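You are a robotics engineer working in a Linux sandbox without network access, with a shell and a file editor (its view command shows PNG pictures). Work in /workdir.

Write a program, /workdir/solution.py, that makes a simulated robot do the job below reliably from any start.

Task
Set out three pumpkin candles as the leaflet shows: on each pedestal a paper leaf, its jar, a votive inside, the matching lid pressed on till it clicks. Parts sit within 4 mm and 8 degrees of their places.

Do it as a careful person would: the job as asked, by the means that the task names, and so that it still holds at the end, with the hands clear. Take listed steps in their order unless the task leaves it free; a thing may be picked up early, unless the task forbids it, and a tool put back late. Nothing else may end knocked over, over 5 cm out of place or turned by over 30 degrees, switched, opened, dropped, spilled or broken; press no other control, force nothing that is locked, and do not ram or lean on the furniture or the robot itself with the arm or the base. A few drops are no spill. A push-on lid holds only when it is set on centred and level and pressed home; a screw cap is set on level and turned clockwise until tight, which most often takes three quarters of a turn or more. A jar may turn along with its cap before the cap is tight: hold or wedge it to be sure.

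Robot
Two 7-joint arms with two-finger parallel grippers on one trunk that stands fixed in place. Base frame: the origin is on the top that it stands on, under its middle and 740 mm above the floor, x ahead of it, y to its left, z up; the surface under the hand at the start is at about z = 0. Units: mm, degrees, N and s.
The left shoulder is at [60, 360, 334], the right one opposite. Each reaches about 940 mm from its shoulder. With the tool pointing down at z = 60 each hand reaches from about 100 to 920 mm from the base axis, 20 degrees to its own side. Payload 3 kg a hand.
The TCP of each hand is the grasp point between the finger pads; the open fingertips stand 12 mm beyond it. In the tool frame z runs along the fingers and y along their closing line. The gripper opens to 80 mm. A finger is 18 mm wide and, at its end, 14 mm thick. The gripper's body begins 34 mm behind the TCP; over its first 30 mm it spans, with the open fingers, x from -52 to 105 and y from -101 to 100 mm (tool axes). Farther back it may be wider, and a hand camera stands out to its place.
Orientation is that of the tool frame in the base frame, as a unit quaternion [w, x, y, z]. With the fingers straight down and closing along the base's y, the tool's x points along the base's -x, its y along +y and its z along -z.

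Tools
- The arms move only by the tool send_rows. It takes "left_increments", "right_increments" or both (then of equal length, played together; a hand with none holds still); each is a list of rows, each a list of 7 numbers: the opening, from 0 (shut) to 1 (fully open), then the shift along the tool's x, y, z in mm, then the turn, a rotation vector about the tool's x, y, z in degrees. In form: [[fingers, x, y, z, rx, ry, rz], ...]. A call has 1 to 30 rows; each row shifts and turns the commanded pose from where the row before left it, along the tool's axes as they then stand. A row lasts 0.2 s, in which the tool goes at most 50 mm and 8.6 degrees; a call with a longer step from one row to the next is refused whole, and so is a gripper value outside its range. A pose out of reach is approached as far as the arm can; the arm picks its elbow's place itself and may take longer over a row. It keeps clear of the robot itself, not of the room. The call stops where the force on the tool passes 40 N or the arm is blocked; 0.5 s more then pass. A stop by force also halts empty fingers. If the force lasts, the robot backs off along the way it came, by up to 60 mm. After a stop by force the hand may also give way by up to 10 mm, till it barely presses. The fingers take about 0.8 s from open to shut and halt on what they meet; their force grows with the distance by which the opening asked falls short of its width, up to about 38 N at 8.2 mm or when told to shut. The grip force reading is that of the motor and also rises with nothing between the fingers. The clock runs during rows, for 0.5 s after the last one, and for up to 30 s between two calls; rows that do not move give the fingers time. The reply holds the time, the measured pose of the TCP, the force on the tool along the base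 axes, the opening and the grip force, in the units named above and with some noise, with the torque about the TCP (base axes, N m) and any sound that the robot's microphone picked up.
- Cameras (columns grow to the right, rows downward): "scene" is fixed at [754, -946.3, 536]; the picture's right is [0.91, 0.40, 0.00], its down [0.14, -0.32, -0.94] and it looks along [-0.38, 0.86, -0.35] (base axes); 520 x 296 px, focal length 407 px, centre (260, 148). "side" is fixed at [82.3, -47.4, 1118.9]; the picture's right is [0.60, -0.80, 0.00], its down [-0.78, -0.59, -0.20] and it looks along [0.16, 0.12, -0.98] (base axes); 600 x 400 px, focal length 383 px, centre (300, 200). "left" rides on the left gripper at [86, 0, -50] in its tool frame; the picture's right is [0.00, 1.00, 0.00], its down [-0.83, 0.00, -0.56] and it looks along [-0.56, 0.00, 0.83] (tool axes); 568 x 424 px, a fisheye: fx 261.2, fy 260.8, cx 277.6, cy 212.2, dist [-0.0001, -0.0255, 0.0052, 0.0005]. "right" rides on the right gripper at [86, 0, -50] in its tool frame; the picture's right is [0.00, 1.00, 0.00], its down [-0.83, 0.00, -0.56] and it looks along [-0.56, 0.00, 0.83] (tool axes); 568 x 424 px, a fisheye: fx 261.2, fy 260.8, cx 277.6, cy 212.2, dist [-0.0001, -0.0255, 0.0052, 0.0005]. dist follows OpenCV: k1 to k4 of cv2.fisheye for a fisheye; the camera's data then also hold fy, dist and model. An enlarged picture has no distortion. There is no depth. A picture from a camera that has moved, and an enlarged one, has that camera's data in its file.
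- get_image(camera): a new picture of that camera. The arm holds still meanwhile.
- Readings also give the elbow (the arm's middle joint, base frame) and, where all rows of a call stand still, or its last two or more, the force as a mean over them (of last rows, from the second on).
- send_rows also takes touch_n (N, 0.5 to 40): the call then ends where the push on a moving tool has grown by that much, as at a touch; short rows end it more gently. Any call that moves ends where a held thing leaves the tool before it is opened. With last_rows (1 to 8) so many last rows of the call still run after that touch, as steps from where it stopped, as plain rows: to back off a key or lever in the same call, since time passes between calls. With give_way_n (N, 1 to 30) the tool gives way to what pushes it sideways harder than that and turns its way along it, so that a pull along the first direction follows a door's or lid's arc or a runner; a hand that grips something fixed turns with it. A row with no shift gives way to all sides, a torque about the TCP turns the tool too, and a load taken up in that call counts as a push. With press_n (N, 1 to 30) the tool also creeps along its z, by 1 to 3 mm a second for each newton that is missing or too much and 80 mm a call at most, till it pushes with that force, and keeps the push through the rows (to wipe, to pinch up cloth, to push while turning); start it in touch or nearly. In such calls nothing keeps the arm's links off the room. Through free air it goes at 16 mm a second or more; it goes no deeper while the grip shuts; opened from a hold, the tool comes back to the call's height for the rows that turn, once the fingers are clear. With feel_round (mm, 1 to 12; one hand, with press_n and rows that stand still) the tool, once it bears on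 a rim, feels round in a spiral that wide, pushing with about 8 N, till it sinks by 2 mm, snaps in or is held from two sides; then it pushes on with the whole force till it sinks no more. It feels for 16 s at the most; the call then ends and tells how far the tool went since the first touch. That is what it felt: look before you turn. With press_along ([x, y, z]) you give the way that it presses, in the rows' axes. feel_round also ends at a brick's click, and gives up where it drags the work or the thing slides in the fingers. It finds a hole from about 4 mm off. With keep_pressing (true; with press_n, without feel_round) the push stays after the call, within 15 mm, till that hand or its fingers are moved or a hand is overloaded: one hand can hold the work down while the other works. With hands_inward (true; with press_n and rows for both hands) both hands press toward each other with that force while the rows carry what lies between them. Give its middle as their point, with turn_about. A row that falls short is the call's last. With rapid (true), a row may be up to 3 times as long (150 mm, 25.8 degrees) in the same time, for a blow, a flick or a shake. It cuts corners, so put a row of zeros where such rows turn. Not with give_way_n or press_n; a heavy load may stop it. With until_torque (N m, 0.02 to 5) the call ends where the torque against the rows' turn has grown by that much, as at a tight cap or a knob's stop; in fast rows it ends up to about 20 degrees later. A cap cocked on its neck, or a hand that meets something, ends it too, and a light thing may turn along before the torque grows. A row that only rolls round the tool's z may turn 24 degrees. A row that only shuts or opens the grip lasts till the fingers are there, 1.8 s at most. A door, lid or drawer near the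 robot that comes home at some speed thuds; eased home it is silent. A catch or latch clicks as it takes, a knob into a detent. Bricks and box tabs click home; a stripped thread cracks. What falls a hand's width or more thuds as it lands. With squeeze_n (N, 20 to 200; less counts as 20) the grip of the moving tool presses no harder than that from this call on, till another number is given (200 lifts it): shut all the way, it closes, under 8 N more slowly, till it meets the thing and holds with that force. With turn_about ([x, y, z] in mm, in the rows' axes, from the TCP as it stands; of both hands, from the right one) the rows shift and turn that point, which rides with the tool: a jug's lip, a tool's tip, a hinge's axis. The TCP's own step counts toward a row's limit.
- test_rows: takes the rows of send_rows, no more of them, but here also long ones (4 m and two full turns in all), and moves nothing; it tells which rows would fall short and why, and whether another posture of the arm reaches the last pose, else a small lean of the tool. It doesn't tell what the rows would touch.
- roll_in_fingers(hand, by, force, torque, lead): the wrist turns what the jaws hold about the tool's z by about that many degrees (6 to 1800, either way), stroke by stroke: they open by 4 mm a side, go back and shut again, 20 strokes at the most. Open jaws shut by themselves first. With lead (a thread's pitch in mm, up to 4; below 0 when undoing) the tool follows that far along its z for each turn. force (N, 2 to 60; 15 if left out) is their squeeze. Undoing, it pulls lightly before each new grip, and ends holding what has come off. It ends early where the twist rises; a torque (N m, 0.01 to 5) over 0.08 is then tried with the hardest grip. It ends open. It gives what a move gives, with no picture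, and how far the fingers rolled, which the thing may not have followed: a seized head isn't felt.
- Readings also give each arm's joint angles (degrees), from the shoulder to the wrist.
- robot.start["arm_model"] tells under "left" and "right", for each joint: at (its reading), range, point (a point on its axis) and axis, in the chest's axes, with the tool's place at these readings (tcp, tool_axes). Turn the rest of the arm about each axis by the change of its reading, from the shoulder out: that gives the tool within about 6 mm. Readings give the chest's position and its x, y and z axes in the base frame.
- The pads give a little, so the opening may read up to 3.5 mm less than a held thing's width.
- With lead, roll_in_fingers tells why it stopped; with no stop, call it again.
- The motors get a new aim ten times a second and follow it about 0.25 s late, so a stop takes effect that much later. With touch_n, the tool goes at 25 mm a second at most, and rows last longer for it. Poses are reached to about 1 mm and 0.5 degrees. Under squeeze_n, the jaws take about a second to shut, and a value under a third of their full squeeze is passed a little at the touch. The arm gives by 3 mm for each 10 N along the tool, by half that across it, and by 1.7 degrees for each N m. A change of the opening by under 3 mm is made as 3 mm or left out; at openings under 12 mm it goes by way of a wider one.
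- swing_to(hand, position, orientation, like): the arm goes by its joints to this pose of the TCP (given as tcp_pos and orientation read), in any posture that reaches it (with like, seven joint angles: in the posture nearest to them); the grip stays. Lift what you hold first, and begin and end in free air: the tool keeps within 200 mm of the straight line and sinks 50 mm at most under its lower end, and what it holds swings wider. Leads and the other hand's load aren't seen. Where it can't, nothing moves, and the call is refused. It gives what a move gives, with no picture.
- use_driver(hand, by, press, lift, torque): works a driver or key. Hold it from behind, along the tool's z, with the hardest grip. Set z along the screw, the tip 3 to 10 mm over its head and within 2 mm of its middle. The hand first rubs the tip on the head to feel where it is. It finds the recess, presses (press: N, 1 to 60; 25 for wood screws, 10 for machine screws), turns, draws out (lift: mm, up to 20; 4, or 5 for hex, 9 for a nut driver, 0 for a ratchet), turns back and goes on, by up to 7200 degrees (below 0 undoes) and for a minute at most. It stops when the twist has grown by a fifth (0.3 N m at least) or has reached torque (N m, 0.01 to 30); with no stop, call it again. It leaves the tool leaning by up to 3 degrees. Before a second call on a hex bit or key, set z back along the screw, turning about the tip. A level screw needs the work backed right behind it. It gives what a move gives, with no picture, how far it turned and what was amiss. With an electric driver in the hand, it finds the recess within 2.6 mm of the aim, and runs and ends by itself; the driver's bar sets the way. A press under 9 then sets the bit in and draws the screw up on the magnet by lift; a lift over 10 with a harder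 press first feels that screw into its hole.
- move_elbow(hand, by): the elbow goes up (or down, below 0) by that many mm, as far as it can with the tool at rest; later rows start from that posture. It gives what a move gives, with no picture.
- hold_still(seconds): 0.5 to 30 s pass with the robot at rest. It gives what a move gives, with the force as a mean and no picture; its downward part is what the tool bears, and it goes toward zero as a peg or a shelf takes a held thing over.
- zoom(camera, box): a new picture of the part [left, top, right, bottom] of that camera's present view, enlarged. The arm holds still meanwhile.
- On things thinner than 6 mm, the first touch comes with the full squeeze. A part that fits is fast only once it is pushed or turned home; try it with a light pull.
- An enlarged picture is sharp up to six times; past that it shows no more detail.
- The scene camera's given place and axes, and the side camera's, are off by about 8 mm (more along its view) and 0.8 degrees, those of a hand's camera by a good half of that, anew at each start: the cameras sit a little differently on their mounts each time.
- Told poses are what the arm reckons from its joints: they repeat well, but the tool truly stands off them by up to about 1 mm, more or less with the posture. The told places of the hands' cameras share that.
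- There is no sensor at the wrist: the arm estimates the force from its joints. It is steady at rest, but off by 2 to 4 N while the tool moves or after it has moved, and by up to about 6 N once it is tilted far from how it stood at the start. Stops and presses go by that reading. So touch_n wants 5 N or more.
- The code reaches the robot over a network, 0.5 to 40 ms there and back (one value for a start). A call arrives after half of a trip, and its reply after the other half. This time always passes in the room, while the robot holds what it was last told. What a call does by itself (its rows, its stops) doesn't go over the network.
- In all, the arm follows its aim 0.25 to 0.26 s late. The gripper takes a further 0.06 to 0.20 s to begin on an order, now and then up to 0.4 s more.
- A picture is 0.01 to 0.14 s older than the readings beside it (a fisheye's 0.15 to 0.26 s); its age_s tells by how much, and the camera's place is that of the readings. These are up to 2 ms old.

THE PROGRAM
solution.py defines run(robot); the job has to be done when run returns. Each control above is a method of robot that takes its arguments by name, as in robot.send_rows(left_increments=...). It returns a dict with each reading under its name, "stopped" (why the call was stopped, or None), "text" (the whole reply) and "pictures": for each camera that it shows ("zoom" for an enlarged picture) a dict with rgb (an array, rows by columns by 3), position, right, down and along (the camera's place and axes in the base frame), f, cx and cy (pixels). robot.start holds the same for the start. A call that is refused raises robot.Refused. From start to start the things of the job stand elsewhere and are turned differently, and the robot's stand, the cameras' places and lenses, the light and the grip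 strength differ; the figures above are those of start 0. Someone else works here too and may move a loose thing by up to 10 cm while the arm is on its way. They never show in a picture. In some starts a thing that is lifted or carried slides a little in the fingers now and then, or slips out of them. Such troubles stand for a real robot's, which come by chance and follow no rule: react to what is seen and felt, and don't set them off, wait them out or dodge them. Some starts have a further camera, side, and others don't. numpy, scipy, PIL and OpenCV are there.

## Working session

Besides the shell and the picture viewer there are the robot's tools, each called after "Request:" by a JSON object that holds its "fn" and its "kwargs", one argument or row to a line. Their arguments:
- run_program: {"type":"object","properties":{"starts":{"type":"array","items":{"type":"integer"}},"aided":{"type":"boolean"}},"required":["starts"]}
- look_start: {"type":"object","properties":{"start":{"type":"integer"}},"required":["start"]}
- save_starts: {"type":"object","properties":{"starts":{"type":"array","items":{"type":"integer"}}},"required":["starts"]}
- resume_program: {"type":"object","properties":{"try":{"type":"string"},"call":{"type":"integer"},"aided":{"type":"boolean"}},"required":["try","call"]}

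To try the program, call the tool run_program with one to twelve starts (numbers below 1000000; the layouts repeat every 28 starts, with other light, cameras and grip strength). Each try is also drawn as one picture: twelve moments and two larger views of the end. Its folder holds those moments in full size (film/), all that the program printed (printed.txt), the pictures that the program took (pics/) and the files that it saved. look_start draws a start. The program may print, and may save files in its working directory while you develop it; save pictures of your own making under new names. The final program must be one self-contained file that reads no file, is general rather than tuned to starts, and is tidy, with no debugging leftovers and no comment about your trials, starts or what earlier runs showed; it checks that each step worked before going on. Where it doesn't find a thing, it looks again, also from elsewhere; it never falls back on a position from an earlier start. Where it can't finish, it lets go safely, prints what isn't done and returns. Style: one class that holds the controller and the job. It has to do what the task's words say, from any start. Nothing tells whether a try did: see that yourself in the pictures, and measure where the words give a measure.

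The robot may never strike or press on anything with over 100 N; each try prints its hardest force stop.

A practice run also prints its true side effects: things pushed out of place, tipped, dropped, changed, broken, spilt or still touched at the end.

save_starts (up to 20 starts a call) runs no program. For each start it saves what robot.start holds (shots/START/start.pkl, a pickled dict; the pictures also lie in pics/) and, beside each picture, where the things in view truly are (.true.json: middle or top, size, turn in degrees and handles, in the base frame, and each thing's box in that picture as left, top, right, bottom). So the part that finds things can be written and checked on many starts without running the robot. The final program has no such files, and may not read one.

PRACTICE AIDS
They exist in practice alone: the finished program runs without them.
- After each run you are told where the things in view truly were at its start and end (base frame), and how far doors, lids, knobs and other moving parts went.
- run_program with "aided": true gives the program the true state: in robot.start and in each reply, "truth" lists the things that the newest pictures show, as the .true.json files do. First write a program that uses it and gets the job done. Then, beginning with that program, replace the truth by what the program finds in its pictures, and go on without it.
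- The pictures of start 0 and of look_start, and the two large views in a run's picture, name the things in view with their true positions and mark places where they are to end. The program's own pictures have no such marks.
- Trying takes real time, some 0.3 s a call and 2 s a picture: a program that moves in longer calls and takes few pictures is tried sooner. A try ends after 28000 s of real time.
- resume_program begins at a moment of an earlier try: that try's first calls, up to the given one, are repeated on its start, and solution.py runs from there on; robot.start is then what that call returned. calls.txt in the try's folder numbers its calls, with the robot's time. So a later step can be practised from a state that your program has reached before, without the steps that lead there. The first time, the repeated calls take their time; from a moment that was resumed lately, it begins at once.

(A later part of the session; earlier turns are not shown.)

```bash
cd /workdir; cat src/a_head.py src/b_vision.py
```

```text
"""Sets out three pumpkin candles on the riser, as the leaflet shows.

Units are mm, degrees and N.  A pose is a 4 x 4 matrix in the base frame.
"""
from itertools import product
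from types import SimpleNamespace as Record

import cv2
import numpy as np
from numpy.linalg import inv
from scipy.ndimage import gaussian_filter1d
from scipy.sparse.csgraph import dijkstra
from scipy.spatial.distance import cdist
from scipy.spatial.transform import Rotation


# ---------------------------------------------------------------- geometry

X, Y, Z = 0, 1, 2


def shift(x=0.0, y=0.0, z=0.0):
    """The shift, or stack of shifts."""
    offset = np.stack(np.broadcast_arrays(x, y, z), -1)
    pose = np.zeros(offset.shape[:-1] + (4, 4)) + np.eye(4)
    pose[..., :3, 3] = offset
    return pose


def spin(axis, degrees):
    """The turn, or stack of turns, about one axis."""
    angle = np.radians(degrees)
    i, j = (axis + 1) % 3, (axis + 2) % 3
    pose = np.zeros(np.shape(angle) + (4, 4)) + np.eye(4)
    pose[..., i, i] = pose[..., j, j] = np.cos(angle)
    pose[..., j, i], pose[..., i, j] = np.sin(angle), -np.sin(angle)
    return pose


def apply(pose, points):
    return np.asarray(points, float) @ pose[..., :3, :3].swapaxes(-1, -2) + pose[..., None, :3, 3]


def nudged(pose, step):
    """The pose shifted by step[:3] and turned about its origin by the rotation vector step[3:]."""
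    moved = pose.copy()
    moved[:3, 3] += step[:3]
    moved[:3, :3] = Rotation.from_rotvec(step[3:], degrees=True).as_matrix() @ pose[:3, :3]
    return moved


def step_between(start, end):
    """The step that nudges one pose onto another."""
    turn = Rotation.from_matrix(end[..., :3, :3] @ start[..., :3, :3].swapaxes(-1, -2))
    return np.concatenate([end[..., :3, 3] - start[..., :3, 3], turn.as_rotvec(degrees=True)], -1)


def size(vector):
    return np.linalg.norm(vector, axis=-1)


def unit(vector):
    return vector / np.maximum(size(vector), 1e-9)[..., None]


def heading(pose):
    return np.degrees(np.arctan2(pose[1, 0], pose[0, 0]))


def tilt(pose):
    return np.degrees(np.arccos(np.clip(pose[2, 2], -1, 1)))


def nearest(poses, pose):
    """Of some poses, the one that is turned least from this."""
    return poses[size(step_between(poses, pose)[:, 3:]).argmin()]


def lattice(*axes):
    return np.stack(np.meshgrid(*axes, indexing='ij'), -1).reshape(-1, len(axes)).astype(float)


def ring(radius, z, x=0.0, count=48):
    angle = np.linspace(0, 2 * np.pi, count, endpoint=False)
    return np.column_stack([x + radius * np.cos(angle), radius * np.sin(angle), np.full(count, z)])


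def drum(radius, low, high, x=0.0):
    return np.vstack([ring(radius, low, x), ring(radius, high, x)])


def lobed(radius, z, dent):
    """A ring of ten lobes, from crease to crease; the first lobe points along x."""
    angle = np.radians(np.arange(-18, 342, 6))
    swell = radius * (1 - dent * (1 - np.abs(np.cos(5 * angle))))
    return np.column_stack([swell * np.cos(angle), swell * np.sin(angle), np.full(60, z)])


def pumpkin(profile, dent):
    """The ten convex wedges of a pumpkin with this (radius, height) profile."""
    wedge = [lobed(radius, z, dent)[:7] for radius, z in profile] + [[(0, 0, z) for _, z in profile]]
    return list(apply(spin(Z, np.arange(0, 360, 36)), np.vstack(wedge)))


def tube(path, sides):
    """The convex pieces of a stalk along (x, z, radius) stations."""
    path = np.array(path, float)
    lean = np.degrees(np.arctan2(np.gradient(path[:, 0]), np.gradient(path[:, 1])))
    rings = [apply(shift(x, 0, z) @ spin(Y, a), ring(r, 0, count=sides)) for (x, z, r), a in zip(path, lean)]
    return [np.vstack(pair) for pair in zip(rings, rings[1:])]


def block(xs, ys, zs, frame=np.eye(4)):
    """A solid is a box in a frame of its own, its upright edges rounded out by a radius."""
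    low, high = np.array([xs, ys, zs], float).T
    return Record(frame=frame @ shift(*(low + high) / 2), half=(high - low) / 2, radius=0.0)


def column(x, y, radius, low, high, frame=np.eye(4)):
    return Record(frame=frame @ shift(x, y, (low + high) / 2), half=np.array([0, 0, (high - low) / 2]),
                  radius=radius)


def placed(solids, pose):
    return [Record(frame=pose @ s.frame, half=s.half, radius=s.radius) for s in solids]


def bulk(solid):
    """Points whose hull is the solid."""
    box = lattice(*[np.unique(np.linspace(-h, h, 7)) for h in solid.half])
    return apply(solid.frame, (box[:, None] + np.unique(ring(solid.radius, 0, count=16), axis=0)).reshape(-1, 3))


def distance(solid, points):
    """Signed distance of points from a solid."""
    def outside(a, b):
        return np.sqrt(np.maximum(a, 0) ** 2 + np.maximum(b, 0) ** 2) + np.minimum(np.maximum(a, b), 0)

    local = solid.frame[:3, :3].T @ (points.reshape(-1, 3) - solid.frame[:3, 3]).T
    x, y, z = (np.abs(local) - solid.half[:, None]).astype(np.float32)
    return outside(outside(x, y) - solid.radius, z).reshape(points.shape[:-1])


def beads(start, end, radius, count):
    """A row of balls, each (x, y, z, radius)."""
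    return np.column_stack([np.linspace(start, end, count), np.full(count, radius)])


# ---------------------------------------------------------------- vision

# Colours as (log red/green, log green/blue), less those of the table top.
PALETTE = [('wood', 0.0, 0.0), ('wood', 0.05, 0.08), ('pale', -0.11, -0.14), ('pale', -0.16, -0.28),
           ('blue', -0.42, -0.48), ('green', -0.25, 0.39), ('red', 0.62, -0.12),
           ('orange', 0.26, 0.34), ('orange', 0.48, 0.45), ('orange', 0.33, 0.08)]
COLOURS = ('red', 'green', 'blue', 'orange', 'pale')
CONTRAST = np.array([2.5, 2.0, 1.0], np.float32)    # what two chromas and brightness count at an edge
CHANCE = 0.35                                       # the share of a wrong outline that meets some edge
STANDING, LOOSE = (10, 10, 0.3, 0.3, 0.3, 20), (20, 20, 6, 10, 10, 20)    # how far a fit may take a thing
FLOORS = (0, 16)                                    # the heights of the table and of the leaf rest
TOP = lattice(range(-60, 840, 4), range(-900, 1000, 4), [0]).reshape(225, -1, 3)    # a grid on the table


def make_view(picture, mount=np.eye(4), table=None):
    """A picture with its camera, which sits off its told place by the mount."""
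    told = shift(*picture['position'])
    axes = np.column_stack([picture['right'], picture['down'], picture['along']])
    told[:3, :3] = Rotation.from_matrix(axes).as_matrix()
    red, green, blue = cv2.split(np.log(picture['rgb'].astype(np.float32) + 8))
    return Record(told=told, pose=told @ mount, table=table, shape=red.shape,
                  f=np.array([picture['f'], picture.get('fy', picture['f'])]),
                  centre=np.array([picture['cx'], picture['cy']]) - 0.5,
                  dist=picture['dist'] if picture.get('model') == 'fisheye' else None,
                  pixels=np.dstack([red - green, green - blue, (red + green + blue) / 3]),
                  open=np.ones(red.shape, np.float32))


def project(camera, points):
    seen = (np.asarray(points, float) - camera.pose[:3, 3]) @ camera.pose[:3, :3]
    if camera.dist is None:
        return camera.centre + camera.f * seen[..., :2] / np.maximum(seen[..., 2:], 1)
    angle = np.arctan2(size(seen[..., :2]), seen[..., 2])[..., None]
    bent = angle * np.polyval([*camera.dist[::-1], 1], np.minimum(angle, 1.3) ** 2)
    return camera.centre + camera.f * unit(seen[..., :2]) * bent


def sample(camera, image, points):
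    """What the image holds where a 2-d array of points shows; zero outside it."""
    return cv2.remap(image, project(camera, points).astype(np.float32), None, cv2.INTER_LINEAR)


def blurred(image, pixels):
    return cv2.GaussianBlur(image.astype(np.float32), (0, 0), pixels)


def grown(mask, pixels):
    return cv2.dilate(mask, cv2.getStructuringElement(cv2.MORPH_ELLIPSE, (2 * pixels + 1,) * 2))


def aimed(view, target, radius, scale):
    """A virtual camera at the view's place that looks at a target with scale mm to the pixel."""
    ray = target - view.pose[:3, 3]
    down = unit(np.cross(ray, view.pose[:3, 0]))
    pose = view.pose.copy()
    pose[:3, :3] = np.column_stack([np.cross(down, unit(ray)), down, unit(ray)])
    half = int(radius / scale)
    return Record(pose=pose, f=size(ray) / scale, centre=half, dist=None, shape=(2 * half + 1,) * 2,
                  depth=size(ray), scale=scale)


def screen(camera):
    """The points, at its target's depth, that the pixels of a virtual camera show."""
    rows, columns = camera.shape
    flat = (lattice(range(rows), range(columns))[:, ::-1] - camera.centre) / camera.f
    return apply(camera.pose, np.column_stack([flat, np.ones(len(flat))]) * camera.depth).reshape(rows, columns, 3)


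def polygon(camera, piece, pose):
    """The corners of a piece's outline as (x, y, z, column, row), clockwise in the picture.
    A flat piece is taken as it is listed, any other as convex."""
    points = apply(pose, piece)
    pixels = np.clip(project(camera, points), -2e4, 2e4).astype(np.float32)
    order = cv2.convexHull(pixels, returnPoints=False)[:, 0] if np.ptp(piece[:, 2]) else np.arange(len(piece))
    if cv2.contourArea(pixels[order], oriented=True) < 0:
        order = order[::-1]
    return np.hstack([points, pixels])[order]


def filled(camera, polygons):
    mask = np.zeros(camera.shape, np.uint8)
    for corner_list in polygons:
        cv2.fillPoly(mask, [np.round(corner_list[:, 3:] * 16).astype(np.int32)], 1, shift=4)
    return mask


def hide(view, pieces, pose, degrees):
    """Marks what these pieces cover, and a margin of so many degrees, as not to be used."""
    ahead = [piece[unit(apply(inv(view.pose) @ pose, piece))[:, 2] > 0.15] for piece in pieces]
    mask = filled(view, [polygon(view, piece, pose) for piece in ahead if len(piece) > 2])
    view.open[grown(mask, int(np.radians(degrees) * view.f[0]) + 1) > 0] = 0


def contour(camera, kind, pose, gap):
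    """Points along the visible edges of a thing, about gap pixels apart, with outward normals."""
    from_above = (camera.pose[:3, 3] - pose[:3, 3]) @ pose[:3, 2] > kind.middle[2]
    cover, found = np.zeros(camera.shape, np.uint8), []
    for layer in kind.layers if from_above else kind.layers[::-1]:
        outlines = [polygon(camera, piece, pose) for piece in layer]
        starts = np.vstack(outlines)
        sides = np.vstack([np.roll(outline, -1, 0) for outline in outlines]) - starts
        ends = np.cumsum(size(sides[:, 3:]))
        along = np.arange(gap / 2, ends[-1], gap)
        side = np.searchsorted(ends, along)
        spots = starts[side] + sides[side] * (1 - (ends[side] - along) / size(sides[side, 3:]))[:, None]
        normals = unit(sides[side, 3:])[:, ::-1] * [1, -1]
        mask = filled(camera, outlines)
        u, v = np.clip(np.round(spots[:, 3:] + 1.7 * normals), 0, camera.shape[0] - 1).astype(int).T
        free = (mask[v, u] == 0) & (grown(cover, 2)[v, u] == 0)
        stress = kind.stress if layer is kind.layers[0] else 1
        marks = np.tile([gap * camera.scale * stress, layer is kind.layers[-1]], (len(spots), 1))
        found.append(np.hstack([spots, normals, marks])[free])
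        cover |= mask
    found = np.vstack(found)
    return Record(points=found[:, :3], pixels=found[:, 3:5], normals=found[:, 5:7],
                  lengths=found[:, 7], outer=found[:, 8], cover=cover)


def table_colour(view):
    """The chroma of the table top, from a view over it."""
    chroma = sample(view, blurred(view.pixels, 1), TOP[40:165, 140:350])[..., :2].reshape(-1, 2)
    warm = np.median(chroma[chroma.sum(1) >= np.median(chroma.sum(1))], 0)
    return np.median(chroma[size(chroma - warm) < 0.1], 0)


def colour_map(view, colour):
    """How much each pixel of a view has the colour, from 0 to 1.  The wood's own colour is
    followed across the picture, as the light's sheen pales it."""
    chroma = cv2.resize(view.pixels[..., :2], None, fx=0.5, fy=0.5, interpolation=cv2.INTER_AREA) - view.table
    coarse, sheen, width = chroma[::4, ::4], 0, view.f[0] / 60
    for _ in range(5):
        wood = size(coarse - sheen) < 0.07
        sheen = blurred(coarse * wood[..., None], width) / (blurred(wood, width)[..., None] + 0.02)
    plain = chroma - cv2.resize(sheen, chroma.shape[1::-1])
    misses = [size((plain if name == 'wood' else chroma) - tone) for name, *tone in PALETTE]
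    wanted = np.array([name == colour for name, *_ in PALETTE], np.float32)
    return cv2.resize(wanted[np.argmin(misses, 0)], view.shape[::-1])


def colour_of(view, kind, pose):
    """The colour of a thing in a view.  Pale counts little, as any glaze shows it in its sheen."""
    cover = filled(view, [polygon(view, piece, pose) for piece in sum(kind.layers, [])]) * view.open
    return max(COLOURS, key=lambda colour: (colour_map(view, colour) * cover).sum() * (0.4 if colour == 'pale' else 1))


def blobs(view, colour, region):
    """Where patches of a colour and of a part's size lie in a region of the table, the clearest first."""
    grid = TOP + [0, 0, 20]
    patch = sample(view, colour_map(view, colour) * view.open, grid)
    peak = blurred(patch, 3 if colour == 'pale' else 6) - 1.6 * blurred(patch, 16)
    found = (peak >= grown(peak, 9)) & (peak > 0.1) & region
    return grid[found][np.argsort(-peak[found])]


def locate(views, kind, poses):
    """Of many poses, that at which a large pale thing covers most pale and is most fringed by wood."""
    score = np.zeros(len(poses))
    for view in views:
        pale = blurred((colour_map(view, 'pale') - 0.5) * view.open, 2)
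        for first in range(0, len(poses), 20000):
            batch = slice(first, first + 20000)
            score[batch] += sample(view, pale, apply(poses[batch], kind.inside)).mean(1)
            score[batch] -= sample(view, pale, apply(poses[batch], kind.fringe)).mean(1)
    return poses[score.argmax()]


def match(view, hue, kind, guesses, slack):
    """Slides each guessed pose level across the picture by up to slack mm, to where its edges
    and its colour agree best.  Returns the poses, the best first."""
    middle = apply(guesses, [kind.middle])[:, 0].mean(0)
    camera = aimed(view, middle, kind.reach * 1.4 + slack, kind.grain)
    stamp = aimed(view, middle, kind.reach * 1.4, kind.grain)
    points = screen(camera)
    blur = max(0.6, 0.5 * size(project(view, points[camera.centre, camera.centre + 1]) - project(view, middle)))
    usable = sample(view, view.open, points) > 0.99
    tint = ((sample(view, blurred(hue, blur), points) - 0.4) * usable).astype(np.float32)
    pixels = sample(view, blurred(view.pixels, blur), points) * CONTRAST
    across, down = (cv2.Sobel(pixels, -1, *order, scale=1 / 8) for order in ((1, 0), (0, 1)))
    inner = grown((~usable).astype(np.uint8), 2) == 0
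    edges = []
    for angle in np.arange(8) * np.pi / 8:
        strength = size(across * np.cos(angle) + down * np.sin(angle))
        squarely = (strength ** 2 / ((across ** 2 + down ** 2).sum(-1) + 1e-9)) ** 4
        edges.append(blurred(inner * (squarely * strength / (strength + 0.04) - 0.15), 0.8))
    span = camera.shape[0] - stamp.shape[0] + 1
    scores, poses = [], []
    for guess in guesses:
        line = contour(stamp, kind, guess, 3)
        stencil = (2.0 * line.cover - grown(line.cover, 4)) * kind.trust * kind.grain ** 2 * 4 / kind.reach
        score = cv2.matchTemplate(tint, stencil.astype(np.float32), cv2.TM_CCORR)
        sectors = np.round(np.arctan2(line.normals[:, 1], line.normals[:, 0]) * 8 / np.pi).astype(int) % 8
        spots = np.clip(np.round(line.pixels), 0, stamp.shape[0] - 1).astype(int)
        for (u, v), sector, length in zip(spots, sectors, line.lengths):
            score += length * edges[sector][v:v + span, u:u + span]
        row, col = np.unravel_index(score.argmax(), score.shape)
        ray = points[row + stamp.centre, col + stamp.centre] - view.pose[:3, 3]
        slide = view.pose[:3, 3] + ray * (middle[2] - view.pose[2, 3]) / ray[2] - middle
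        scores.append(score[row, col])
        poses.append(shift(*slide) @ guess)
    return np.array(poses)[np.argsort(scores)[::-1]]


def edge_offsets(view, hue, kind, pose, reach):
    """Searches the picture for the edges of a thing, up to reach mm to either side of where the
    pose puts them."""
    camera = aimed(view, apply(pose, [kind.middle])[0], kind.reach * 1.8, kind.reach / 100)
    line = contour(camera, kind, pose, 4)
    rays = unit(line.points - view.pose[:3, 3])
    tangents = unit(np.cross(rays, line.normals @ camera.pose[:3, :2].T))
    normals = np.cross(tangents, rays)
    pixel = 1 / np.median(size(project(view, line.points + normals) - project(view, line.points)))
    blur = max(1.1 * pixel, reach / 12)
    steps = np.linspace(-1, 1, 61) * (reach + 2 * blur)
    spacing = steps[1] - steps[0]
    across = line.points[:, None] + steps[:, None] * normals[:, None]
    profile = sum(sample(view, view.pixels, across + side * blur * tangents[:, None]) for side in (-1.5, 0, 1.5)) / 3
    slope = size(gaussian_filter1d(profile * CONTRAST, blur / spacing, axis=1, order=1)) * blur / spacing
    fade = -gaussian_filter1d(sample(view, hue, across), 7, axis=1, order=1, mode='nearest') * 7 / 0.4
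    usable = sample(view, view.open, across) > 0.99
    usable = gaussian_filter1d(usable.astype(float), blur / spacing, axis=1) > 0.995
    peaks = (slope >= np.roll(slope, 1, 1)) & (slope >= np.roll(slope, -1, 1)) & usable & (np.abs(steps) <= reach)
    merit = peaks * np.sqrt(slope) * np.exp(-0.5 * (steps / reach) ** 2)
    merit *= 1 + 2 * kind.trust * line.outer[:, None] * np.clip(fade, 0, 1)
    rows, best = np.arange(len(merit)), np.clip(merit.argmax(1), 1, len(steps) - 2)
    before, top, after = (slope[rows, best + k] for k in (-1, 0, 1))
    between = np.clip(0.5 * (before - after) / np.minimum(before - 2 * top + after, -1e-9), -1, 1)
    return Record(points=line.points, normals=normals, offsets=steps[best] + spacing * between, pixel=pixel,
                  lengths=line.lengths * usable[:, len(steps) // 2], whole=line.lengths.sum(),
                  sure=np.minimum(top / 0.03, 1) ** 2 * (merit.max(1) > 0))


def fit(views, hues, kind, pose, spread, reaches, frame=np.eye(4), mount_spread=(0,) * 6, anchors=()):
    """Fits a thing's pose to the edges in the views; spread tells how far it may stray along and
    about the axes of frame.  The camera's mount is fitted too if it is given room, also to the
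    anchors: (view, hue, kind, pose) of what has a known place.  Tells which share of the edges was
    shown, the quality (the share of those that agree) and the evidence (the length of edge that
    agrees beyond chance)."""
    room = np.maximum(np.concatenate([spread, mount_spread]), 1e-4)
    axes, strayed, mount = frame[:3, :3], np.zeros(12), inv(views[0].told) @ views[0].pose
    for reach in reaches:
        found, slopes = [], []
        for view, hue, seen, where in [*((view, hue, kind, pose) for view, hue in zip(views, hues)), *anchors]:
            if any(mount_spread):
                view = Record(**{**vars(view), 'pose': view.told @ mount})
            edges = edge_offsets(view, hue, seen, where, reach)
            lever = np.radians(np.cross(edges.points - pose[:3, 3], edges.normals))
            swing = np.radians(np.cross(edges.points - view.pose[:3, 3], edges.normals))
            own, eye = axes * (seen is kind), view.pose[:3, :3]
            slopes.append(np.hstack([edges.normals @ own, lever @ own, -edges.normals @ eye, -swing @ eye]))
            found.append(np.column_stack([edges.offsets, edges.lengths, edges.lengths / edges.whole, edges.sure,
                                          np.full(len(lever), 0.25 + edges.pixel)]))
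        slope = np.vstack(slopes)
        offsets, lengths, weights, sure, noise = np.vstack(found).T
        step = np.zeros(12)
        for share in (0.6, 0.4, 0.25, 0.2):
            scale = np.maximum(share * reach, noise)
            pull = 40 * weights * sure / (scale ** 2 * (1 + ((offsets - slope @ step) / scale) ** 2) ** 2)
            step = np.linalg.solve(slope.T * pull @ slope + np.diag(room ** -2),
                                   slope.T @ (pull * offsets) - strayed / room ** 2)
        strayed += step
        pose = nudged(pose, np.concatenate([axes @ step[:3], axes @ step[3:6]]))
        mount = mount @ nudged(np.eye(4), step[6:])
    agree = sure * np.exp(-((offsets - slope @ step) / noise) ** 2)
    return Record(kind=kind, pose=pose, mount=mount, shown=weights.sum() / len(views),
                  quality=agree @ weights / (weights.sum() + 1e-3), evidence=(agree - CHANCE) @ lengths)


def stem_side(view, hue, pose):
    """A lid's dome is the same at ten turns: the one at which its stem's edges agree best, the
    stem covers most of what is not coloured like the dome, and its cap most gold."""
    camera = aimed(view, apply(pose, [LID.middle])[0], LID.reach * 1.2, 0.4)
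    pixels, usable = (sample(view, image, screen(camera)) for image in (view.pixels, view.open))
    stem, dome = LID.layers

    def mask(pieces, turn):
        return usable * filled(camera, [polygon(camera, piece, turn) for piece in pieces])

    cover = mask(dome, pose) > 0
    if not cover.any():
        return pose
    unlike = (pixels - np.median(pixels[cover], 0)) * CONTRAST
    glint = blurred(unlike[..., 2] > 0.3, 1.5) > 0.1
    odd = (np.minimum(size(unlike), 1.0) - 0.45) * cover * ~glint
    gold = np.clip(1.5 - size((pixels[..., :2] - view.table - (0.13, 0.38)) / (0.16, 0.28)), 0, 1) - 0.3

    def merit(turn):
        coloured = (odd * mask(stem, turn) + gold * mask(stem[-1:], turn)).sum() * camera.scale ** 2
        return coloured + fit([view], [hue], LID, turn, STANDING, (1.5, 1)).evidence

    return max(pose @ JAR.turns, key=merit)


def recognise(view, kind, colour, guesses, slack, level=False):
    """The best fit of a thing that lies within slack mm of one of the guessed poses.  A leaf is
    held to the guess's height and slope only if it is known to be level; else it is laid flat on
    the table or on the leaf rest where that fits as well."""
    def refine(pose, flat=level):
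        standing = flat or (kind.name != 'leaf' and tilt(pose) < 5)
        return fit([view], [hue], kind, pose, STANDING if standing else LOOSE, kind.reaches)

    hue = colour_map(view, colour)
    best = max(map(refine, match(view, hue, kind, guesses, slack)[:4]), key=lambda found: found.evidence)
    if kind is LID:
        return refine(stem_side(view, hue, best.pose))
    for height in FLOORS if kind.name == 'leaf' else ():
        if abs(best.pose[2, 3] - height) < 5 and tilt(best.pose) < 4:
            flat = refine(shift(*best.pose[:2, 3], height) @ spin(Z, heading(best.pose)), True)
            return flat if flat.quality > best.quality - 0.1 else best
    return best


def table_edge(view):
    """The y at which the table ends on the left."""
    wood = sample(view, colour_map(view, 'wood'), TOP[55:180]).mean(0)
    return TOP[0, np.argmax(np.cumsum(wood - 0.3)), 1]
```

```bash
cd /workdir; cat src/c_things.py src/d_arm.py
```

```text
# ---------------------------------------------------------------- the things
#
# A kind of thing has, in its own frame (z up, the origin under its middle):
#   layers    pieces whose outlines show in a picture, the topmost first
#   stress    what the first layer's edges count, and trust: what its colour counts
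#   middle, reach, grain    a ball about it, and the size of the detail that tells it
#   reaches   how far each round of a fit looks for its edges
#   proof     the quality of fit that shows it to be there
#   solids    what the arm must keep off, and balls: the same while it is carried
#   rests     the ways it may lie on the table, about its middle
#   turns     the turns about z that leave it the same
#   hold      the ways to grip it

DOWN = spin(Y, 180)    # the tool with its fingers down and closing along y
LEANS = (0, 15, -15, 30, -24, 45, -33, 58, -45, 74, 90)
BY_THE_FOOT = [(90, 3), (100, 3), (-90, 3), (-95, 3), (-100, 3), (-105, 3), (-120, 6), (-135, 6)]    # of what lies


def hold(x, tip, width, squeeze, leans, more=(), askew=0.0, behind=0.0, slant=0.0, play=1.5):
    """Grips with the fingertips tip mm above the thing's foot, from all sides and at these leans,
    which raise the camera when above zero; more lists further pairs of lean and tip.  askew is the
    cost of closing along x instead of y, behind that of having the camera on the side of -x.
    The fingers close squarely on a stem that slants toward x, and it turns by about play in them.
    The grips come as a coarse set and, for tight spots, as a fine one."""
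    sets = []
    for chosen, step in ((leans, 18), (range(min(leans), max(leans), 7), 6)):
        stances = np.array([(lean, tip) for lean in chosen] + list(more))
        stance, yaw = lattice(range(len(stances)), range(0, 360, step)).T
        lean, low = stances[stance.astype(int)].T
        across = np.sin(np.radians(yaw))
        height = low + 12 * np.abs(np.cos(np.radians(lean))) + 9 * np.abs(np.sin(np.radians(lean)))
        grips = shift(x, 0, height) @ spin(Z, yaw) @ spin(X, slant * across) @ spin(Y, lean) @ DOWN
        cost = (lean / 30) ** 2 + 0.3 * (lean < 0) + 2 * (yaw % 18 > 0)
        sets.append(Record(grips=grips, stance=stance, yaw=yaw,
                           cost=cost + askew * across ** 2 + behind * (np.abs(yaw - 180) > 90)))
    return Record(sets=sets, grips=sets[0].grips, width=width, squeeze=squeeze, play=play, opening=min(80, width + 28))


FINGERTIPS = np.vstack([hold(x, 1, 0, 0, LEANS[:4]).grips for x in (0, 20, 40)])    # on a leaf's blade


def all_round(pose, step, span=360):
    return spin(Z, np.arange(0, span, step)) @ pose


def leaf(half_outline):
    half = np.reshape(half_outline, (-1, 2))
    outline = np.vstack([half, half[-2:0:-1] * [1, -1]]).astype(np.float32)
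    blade = np.column_stack([outline, np.full(len(outline), 1.2)])
    root = half[-1, 0]
    stalk = tube([(root + x, z, 2) for x, z in ((0.3, 2), (-4.2, 4), (-6.6, 9), (-8.1, 17), (-8.8, 25.7))], 12)
    return Record(name='leaf', layers=[stalk, [blade]], stress=2.0, trust=2.0, middle=(0, 0, 0), reach=75, grain=2.5,
                  reaches=(12, 10, 8, 6, 4, 3, 2, 1.5, 1), proof=0.57,
                  solids=[column(-12, 0, 50, -1, 2), column(18, 0, 50, -1, 2), column(root - 6, 0, 8, 0, 29)],
                  balls=lattice((-50, -25, 0, 25, 50), (-35, 0, 35), [0], [16]),
                  rests=all_round(shift(z=8), 12), turns=all_round(np.eye(4), 360),
                  hold=hold(root - 8.2, 10, 3.5, 20, LEANS[:8], askew=10.0, behind=0.5, play=5.0))


MAPLE = leaf([61.3, 0, 35.4, 11.1, 34.7, 19.4, 6.4, 12.6, 16.7, 27.9, 11.6, 34.2, 16.8, 54.2, -7.3, 40.4, -16.4, 43,
              -27.5, 23.6, -34.9, 31.1, -56.5, 37.4, -48, 19.1, -49.5, 0])
OAK = leaf([68.3, 0, 67.6, 4.4, 64, 9.6, 60.6, 11, 51, 12.3, 46.3, 15.9, 46.4, 18.8, 51.2, 27.5, 50.9, 30.8, 46, 34.2,
            41.6, 34.2, 38, 32.3, 31.1, 25.6, 27.1, 25.3, 22.4, 29.3, 22.1, 32.2, 24, 43, 22.5, 46.6, 19.8, 47.9,
            14.5, 47.9, 9.5, 45.8, 6.3, 41.1, 3.5, 32.8, 0, 28.9, -5.9, 28.2, -7.8, 30.5, -9.3, 41.3, -11.6, 42.9,
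            -14.6, 43, -20, 40.8, -23.2, 37.9, -27, 25.3, -29.3, 20.9, -32.6, 18.4, -34.4, 19.3, -36.7, 24.2,
            -41.5, 27, -46.4, 24.8, -49.3, 20.7, -52, 12.1, -58.7, 4.2, -59.3, 0])
BIRCH = leaf([67.6, 0, 65.6, 3.1, 60.2, 3.2, 58.6, 6.8, 53.5, 7.1, 51.9, 11, 47, 11.7, 45.4, 15.9, 40.6, 16.6, 39,
              20.9, 34.2, 21.7, 32.6, 25.9, 27.9, 26.7, 26.2, 31, 21.4, 31.7, 19.5, 35.8, 14.6, 36.5, 12.4, 40.4,
              7.5, 40.7, 5.2, 44, 0.2, 43.9, -2.5, 46.5, -7.5, 45.9, -10.6, 47.8, -15.7, 46.4, -19, 47.5, -23.6,
              45.4, -26.9, 45.4, -34.3, 41.7, -40.9, 36.1, -49.2, 24.7, -52.5, 17, -54.4, 9, -54.3, 0])
JAR = Record(name='jar', stress=1.0, trust=0.5, middle=(0, 0, 24), reach=36, grain=1.0,
             layers=[[ring(20.7, 47.4)], [lobed(26.7, 48.3, 0.083)],
                     pumpkin([(20.8, 0.3), (24.4, 3), (27.3, 8), (29.6, 16), (30.3, 26), (29.7, 36), (28.2, 43),
                              (26.7, 48.3)], 0.083)],
             reaches=(4, 3, 2, 1.5, 1), proof=0.4,
             solids=[column(0, 0, 32, 0, 48)], balls=np.array([(0, 0, 24, 35.0)]),
             rests=np.vstack([all_round(np.eye(4), 9, 36),
                              all_round(shift(-24, 0, 27) @ spin(Y, 87) @ spin(Z, 18), 10)]),
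             turns=all_round(np.eye(4), 36), hold=hold(0, 20, 57.5, 20, LEANS, BY_THE_FOOT))
VOTIVE = Record(name='votive', stress=2.5, trust=0.5, middle=(0, 0, 15), reach=24, grain=0.8,
                layers=[[drum(0.85, 30, 38)], [np.vstack([ring(17.8, 29.9), ring(18.5, 28.7)])],
                        [np.vstack([ring(18.5, 28.7), ring(18.25, 1.8), ring(17, 0)])]],
                reaches=(4, 3, 2, 1.5, 1), proof=0.4,
                solids=[column(0, 0, 21, 0, 38)], balls=np.array([(0, 0, 18, 21.0)]),
                rests=np.vstack([all_round(np.eye(4), 360), all_round(shift(-15, 0, 18.3) @ spin(Y, 90), 10)]),
                turns=all_round(np.eye(4), 18), hold=hold(0, 19.5, 36, 20, LEANS, BY_THE_FOOT))
LID = Record(name='lid', stress=2.5, trust=0.5, middle=(0, 0, 20), reach=32, grain=0.9,
             layers=[tube([(0, 20.5, 7), (0, 26, 5.2), (0.85, 33, 4.75), (2.5, 40, 4.9), (6.7, 44.2, 5)], 5),
                     pumpkin([(26.4, 6.6), (26.5, 9), (25.6, 13), (23.1, 16.5), (18.8, 19.5), (13.6, 22)], 0.07)
                     + [drum(18.8, 0, 7)]],
             reaches=(4, 3, 2, 1.5, 1), proof=0.4,
             solids=[column(0, 0, 29, 0, 22), column(2, 0, 11, 22, 51)], balls=np.array([(0, 0, 18, 29.0)]),
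             rests=all_round(np.eye(4), 12), turns=all_round(np.eye(4), 360),
             hold=hold(3, 24.5, 9.2, 200, LEANS, askew=6.0, slant=17.0))

# The leaflet's plan, by pedestal: its place along the riser and its height, the leaf with its
# colour, its turn and how far its middle lies beyond the pedestal's, and the jar's colour.
PLAN = [Record(x=-135, top=40, leaf=MAPLE, leaf_colour='red', turn=-105, beyond=3.0, colour='pale'),
        Record(x=135, top=56, leaf=BIRCH, leaf_colour='green', turn=-70, beyond=3.7, colour='orange'),
        Record(x=0, top=75, leaf=OAK, leaf_colour='orange', turn=-80, beyond=1.7, colour='blue')]

# The two large things are found by points that lie inside them and in a fringe about them.
RISER = Record(name='riser', stress=1.0, trust=0.5, middle=(0, 0, 30), reach=200, grain=3.0,
               layers=[[drum(42, p.top - 8, p.top, p.x) for p in PLAN], [lattice((-185, 185), (-55, 55), (0, 18))]],
               solids=[block((-188, 188), (-58, 58), (0, 19))] + [column(p.x, 0, 44, 0, p.top) for p in PLAN],
               inside=lattice(np.linspace(-165, 165, 7), (-38, 0, 38), [20]),
               fringe=np.vstack([lattice(np.linspace(-165, 165, 7), (-78, 78), [10]),
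                                 lattice((-212, 212), (-35, -12, 12, 35), [10])]))
SHEET = shift(y=-96.5) @ spin(X, -33)
LEAFLET = Record(name='leaflet', stress=1.0, trust=2.0, middle=(0, -10, 130), reach=260,
                 layers=[[apply(SHEET, lattice((-210, 210), [0], (0, 313)))]],
                 solids=[block((-224, 224), (-15, 170), (-10, 326), SHEET)],
                 inside=apply(SHEET, lattice(np.linspace(-190, 190, 7), [0], (18, 70, 130))),
                 fringe=np.vstack([lattice(np.linspace(-190, 190, 7), [-118], [0]),
                                   apply(SHEET, lattice((-235, 235), [0], (15, 50, 90)))]))


# ---------------------------------------------------------------- the arms

LINKS = [(0, 0, 0), (0, 0, 0), (0, 0, 0), (82.5, 0, 316), (-82.5, 0, 384), (0, 0, 0), (-88, 0, 207)]
LOWEST = np.array([-157, -92, -157, 14, -157, -26, -202])    # joint angles that are used
HIGHEST = np.array([157, 92, 157, 169, 157, 135, 112])
AT_EASE = np.array([0, 0, 0, 130, 0, 50, -45])
LEEWAY = np.array([130, 90, 90, 90, 80, 90, 140])
PARKED = np.array([0, -35, 0, 100, 0, 115, 0.0])
SURVEYING = np.array([4, -14, 3, 104, 4, 114, 7.0])

# Balls (x, y, z, radius) that cover the arm, by the joint whose frame carries them.
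UPPER_ARM = {1: np.vstack([beads((0, -70, 0), (0, 70, 0), 62, 3), beads((0, 0, 70), (0, 0, 230), 62, 3)])}
FOREARM = {3: np.vstack([beads((0, -52, 0), (0, 52, 0), 62, 2), beads((-50, 0, 30), (-82, 0, 160), 64, 3)]),
           4: np.vstack([beads((0, 50, -160), (0, 92, -50), 42, 3), [(0, 75, 0, 56)]]),
           5: beads((0, -5, 0), (-88, 0, 0), 56, 3)}
PALM = np.vstack([lattice((-13, 13), np.linspace(-84, 84, 8), [-51], [18.5]), beads((0, -70, -75), (0, 70, -75), 33, 5),
                  [(-36, 0, -60, 20), (-36, 0, -82, 20), (87, 0, -52, 24), (55, 0, -75, 22)],
                  beads((0, 0, -230), (0, 0, -125), 48, 3), np.column_stack([ring(55, -120, count=4), [32] * 4])])
SHYNESS = np.repeat([10, 5, -14, 0], [21, 2, 2, 13])    # how much more each ball of the hand shuns the arms' bases

# What does not move: the table, the post of the robot's head, and each arm's base below its shoulder.
TABLE = block((-2000, 2000), (-2000, 2000), (-500, 0))
POLE = shift(0, 0, 110) @ spin(Y, -16)
POST = [column(0, 0, 51, 0, 86), block((-112, 71), (-31, 31), (84, 113)), column(0, 0, 25, 0, 620, POLE)]
BASE = [column(0, 0, 73, -334, -290), column(0, 0, 69, -290, -240), column(0, 0, 64, -240, 0),
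        block((-160, 2), (-96, 96), (-334, -320)), block((-160, 0), (-70, 70), (-334, -240))]
SKIRT = 95    # how near to a base's axis a leaf can lie


def hand_balls(opening):
    fingers = [(0, side * (opening / 2 + out), z, radius)
               for side in (-1, 1) for out, z, radius in ((6, 3, 9), (7, -8, 10), (14, -22, 15))]
    return np.vstack([PALM, fingers])


def hand_pieces(opening):
    """Convex pieces of the hand that its own camera sees."""
    inner = opening / 2
    finger = [lattice((-9, 9), (inner, inner + 14), (-10, 12)), lattice((-11, 11), (inner, inner + 28), (-36, -10))]
    body = [lattice((-50, 31), (y, y + 17), (-50, -34)) for y in range(-102, 102, 17)]
    return finger + [piece * [1, -1, 1] for piece in finger] + body


def pads(opening):
    """The finger pads, as a kind of thing in the tool's frame."""
    pad = lattice((-9.15, 9.15), (opening / 2, opening / 2 + 9.4), (-5.5, 9.1))
    return Record(layers=[[pad, pad * [1, -1, 1]]], stress=1.0, trust=0.0, middle=(0, 0, 0), reach=opening / 2 + 14)


def joint_frames(arm, joints):
    """The frames of the seven joints, of which the last is the tool's."""
    frames = [arm.shoulder]
    for j, link in enumerate(LINKS):
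        turn = spin(Y, joints[..., j]) if j % 2 else spin(Z, arm.sign * joints[..., j])
        frames.append(frames[-1] @ shift(*link) @ turn)
    return np.stack(frames[1:], -3)


def tool_pose(arm, joints):
    return joint_frames(arm, joints)[..., -1, :, :]


def carried(pose, balls):
    centres = apply(pose, balls[:, :3])
    return np.concatenate([centres, np.broadcast_to(balls[:, 3:], centres.shape[:-1] + (1,))], -1)


def link_balls(frames, links):
    return np.concatenate([carried(frames[..., j, :, :], balls) for j, balls in links.items()], -2)


def gaps(balls, solids):
    """How far each set of balls stays from each solid."""
    low, high = (extreme(balls[..., :3].reshape(-1, 3), 0) for extreme in (np.min, np.max))
    found = np.full(balls.shape[:-2] + (len(solids),), 100.0)
    for k, solid in enumerate(solids):
        extent = np.abs(solid.frame[:3, :3]) @ solid.half + solid.radius + 95
        if np.all(solid.frame[:3, 3] + extent > low) and np.all(solid.frame[:3, 3] - extent < high):
            found[..., k] = (distance(solid, balls[..., :3]) - balls[..., 3]).min(-1)
    return found


def own_gaps(arm, frames, hand):
    """How far the hand's balls stay from where the robot stops short of itself: about the upper
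    arm and about the two bases."""
    upper = link_balls(frames, UPPER_ARM)[..., None, :, :]
    from_arm = (size(hand[..., None, :3] - upper[..., :3]) - hand[..., None, 3] - upper[..., 3] - 20).min((-1, -2))
    x, y, z, radius = np.moveaxis(hand[..., :len(SHYNESS), :], -1, 0)
    from_base = np.hypot(x - arm.shoulder[0, 3], np.abs(y) - abs(arm.shoulder[1, 3])) - radius - SHYNESS
    return np.stack([from_arm, 3 * (from_base - np.interp(z, (0, 140), (110, 86))).min(-1)], -1)


def crowding(gap):
    """The cost of passing things closely; endless where one is touched."""
    return np.where(gap.min(-1) < 0, np.inf, 3 * (np.maximum(1 - gap / 18, 0) ** 2).sum(-1))


def strain(joints):
    """The cost of a posture; endless beyond the joints' limits."""
    margin = np.minimum(joints - LOWEST, HIGHEST - joints)
    cost = (((joints - AT_EASE) / LEEWAY) ** 2 + np.maximum(1 - margin / 15, 0) ** 2).sum(-1)
    return np.where(margin.min(-1) >= 0, cost, np.inf)


def postures(arm, poses, count=6):
    """For each tool pose, the easiest few of its unlike postures.  The last joint is tried
    through its range; the others follow from it."""
    roll = np.arange(-201.0, 111.0, 2.0)
    flange = (inv(arm.shoulder) @ poses)[:, None] @ spin(Z, -arm.sign * roll) @ inv(shift(*LINKS[6]))
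    wrist = flange[..., :3, 3]
    upper, fore = size(LINKS[3]), size(LINKS[4])
    straight = np.arctan2(LINKS[3][0], LINKS[3][2]) - np.arctan2(LINKS[4][0], LINKS[4][2])
    with np.errstate(invalid='ignore', divide='ignore'):
        elbow = np.degrees(straight + np.arccos((size(wrist) ** 2 - upper ** 2 - fore ** 2) / (2 * upper * fore)))
        in_forearm = spin(Y, -elbow)[..., :3, :3] @ LINKS[3] + LINKS[4]
        x, y, z = np.einsum('...ji,...j->i...', flange[..., :3, :3], wrist)
        bend = -np.arctan2(x, z) + np.multiply.outer([1, -1], np.arccos(in_forearm[..., 2] / np.hypot(x, z)))
        twist = np.arctan2(-y / in_forearm[..., 0], (x * np.cos(bend) + z * np.sin(bend)) / in_forearm[..., 0])
    bend, twist = (np.degrees(bend) + 90) % 360 - 90, np.degrees(twist)
    turn = flange @ spin(Y, -bend) @ spin(Z, -twist) @ spin(Y, -elbow)
    side = np.array([1, -1])[:, None, None, None]
    pan = np.degrees(np.arctan2(side * turn[..., 1, 2], side * turn[..., 0, 2]))
    lean = side * np.degrees(np.arccos(np.clip(turn[..., 2, 2], -1, 1)))
    swivel = np.degrees(np.arctan2(side * turn[..., 2, 1], -side * turn[..., 2, 0]))
    joints = np.stack(np.broadcast_arrays(arm.sign * pan, lean, arm.sign * swivel, elbow, arm.sign * twist, bend, roll), -1)
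    groups = joints.reshape(2, 2, len(poses), 26, 6, 7).transpose(2, 1, 3, 0, 4, 5).reshape(len(poses), 52, 12, 7)
    leaders = np.take_along_axis(groups, strain(groups).argmin(-1)[..., None, None], 2)[:, :, 0]
    return np.take_along_axis(leaders, strain(leaders).argsort(1)[:, :count, None], 1)


def follow(arm, joints, ways):
    """The postures that the arm passes through as its tool goes along each way of poses, and
    whether it does so smoothly."""
    passed, smooth = [], np.ones(len(joints), bool)
    signs, scale = np.where(np.arange(7) % 2, 1, arm.sign), np.array([1, 1, 1, 5, 5, 5])
    for poses in ways.swapaxes(0, 1):
        before = joints
        for attempt in range(4):
            frames = joint_frames(arm, joints)
            error = step_between(frames[:, -1], poses) * scale
            if attempt == 0:
                length = size(error)
            axes = np.stack([frames[:, j, :3, Y if j % 2 else Z] for j in range(7)], 1) * signs[:, None]
            levers = np.radians(np.cross(axes, frames[:, -1:, :3, 3] - frames[:, :, :3, 3]))
            slope = np.concatenate([levers, axes], -1) * scale
            push = np.linalg.solve(slope.swapaxes(1, 2) @ slope + 0.01 * np.eye(6), error[..., None])
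            joints = joints + np.clip((slope @ push)[..., 0], -20, 20)
        smooth &= (size(error) < 0.5) & (np.abs(joints - before).max(1) < 1 + 0.6 * length)
        passed.append(joints)
    return np.stack(passed, 1), smooth


def assess(arm, ways, opening, solids, load=None):
    """What it costs to go along each way of tool poses, and from which posture.  load gives the
    balls of what is carried along each way; they may stay as near to things as they are at its
    end."""
    cost, begin = np.full(len(ways), np.inf), np.zeros((len(ways), 7))
    hand = carried(ways, hand_balls(opening))
    gap = gaps(hand, solids).min(1)
    if load is not None:
        passing = gaps(load, solids)
        gap = np.minimum(gap, passing[:, :3].min(1) + np.maximum(8 - passing[:, -1], 0))
    live = np.flatnonzero(np.isfinite(crowding(gap)))
    if not len(live):
        return cost, begin
    starts = postures(arm, ways[live, 0])
    rows, columns = np.nonzero(np.isfinite(strain(starts)))
    if not len(rows):
        return cost, begin
    passed, smooth = follow(arm, starts[rows, columns], ways[live[rows]])
    frames = joint_frames(arm, passed[:, ::2])
    forearm = gaps(link_balls(frames, FOREARM), solids).min(1) - 5
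    gap = np.hstack([np.minimum(gap[live[rows]], forearm), own_gaps(arm, frames, hand[live[rows], ::2]).min(1)])
    costs = np.full(starts.shape[:2], np.inf)
    costs[rows, columns] = np.where(smooth, crowding(gap) + strain(passed).max(1), np.inf)
    cost[live], begin[live] = costs.min(1), np.nan_to_num(starts[np.arange(len(live)), costs.argmin(1)])
    return cost, begin


def approach(contact):
    """The way to each tool pose of contact: from where the hand hovers along its fingers, then down."""
    raised = shift(z=30) @ contact
    return np.stack([raised @ shift(z=-60), raised @ shift(z=-30), raised, shift(z=15) @ contact, contact], -3)


def lookouts(target, distance, leans):
    """Tool poses, from all sides, at which the hand's camera sees a target from this distance."""
    lean, yaw = lattice(leans, range(0, 360, 30)).T
    return shift(*target) @ spin(Z, yaw) @ spin(Y, lean) @ DOWN @ shift(0.56 * distance - 86, 0, 50 - 0.83 * distance)


def route(arm, start, goal, balls, solids, random):
    """Postures between which the joints can go straight while the tool's balls and the arm keep
    clear.  The clearance asked for grows with the distance from both ends."""
    def clearance(joints):
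        frames = joint_frames(arm, joints)
        hand = carried(frames[:, -1], balls)
        gap = np.minimum(gaps(hand, solids), gaps(link_balls(frames, FOREARM), solids))
        return np.hstack([gap, own_gaps(arm, frames, hand)]), frames[:, -1, :3, 3]

    end_gaps, end_places = clearance(np.array([start, goal]))

    def clear(joints):
        gap, places = clearance(joints)
        ramps = end_gaps[:, None] - 2 + 0.12 * cdist(end_places, places)[..., None]
        return (gap >= np.minimum(ramps.min(0), room)).all(1)

    nodes, blocked, passable = np.array([start, goal]), set(), set()
    for extra, room in ((0, 25), (12, 25), (40, 25), (80, 15), (80, 8), (160, 4)):
        blocked = blocked if room == 25 else set()
        lifts = random.uniform((-40, -100, 0), (200, 100, 260), (extra + 6, 3))
        lifts[:6] = lattice([0], [0], (50, 50, 120, 120, 220, 220))
        ends = nodes[np.arange(len(lifts)) % 2]
        ways = shift(*(lifts[:, None] * np.linspace(0.25, 1, 4)[:, None]).transpose(2, 0, 1)) @ tool_pose(arm, ends)[:, None]
        blend = random.dirichlet([1, 1, 0.7], 2 * extra) @ [start, goal, PARKED]
        fresh = np.vstack([follow(arm, ends, ways)[0][:, -1], blend + random.normal(0, 15, blend.shape)])
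        nodes = np.vstack([nodes, fresh[np.isfinite(strain(fresh)) & clear(fresh)]])
        lengths = cdist(nodes, nodes, w=[1, 1, 0.6, 1, 0.3, 0.3, 0.1]) + 15
        for _ in range(250):
            for a, b in blocked:
                lengths[a, b] = lengths[b, a] = np.inf
            parents = dijkstra(lengths, indices=1, return_predecessors=True)[1]
            if parents[0] < 0:
                break
            path = [0]
            while path[-1] != 1:
                path.append(parents[path[-1]])
            for a, b in zip(path, path[1:]):
                if (a, b) not in passable:
                    steps = int(np.abs(nodes[a] - nodes[b]).max() / 1.5) + 2
                    if not clear(np.linspace(nodes[a], nodes[b], steps)).all():
                        blocked.add((a, b))
                        break
                    passable.add((a, b))
            else:
                return nodes[path]
    raise RuntimeError('no clear route')
```

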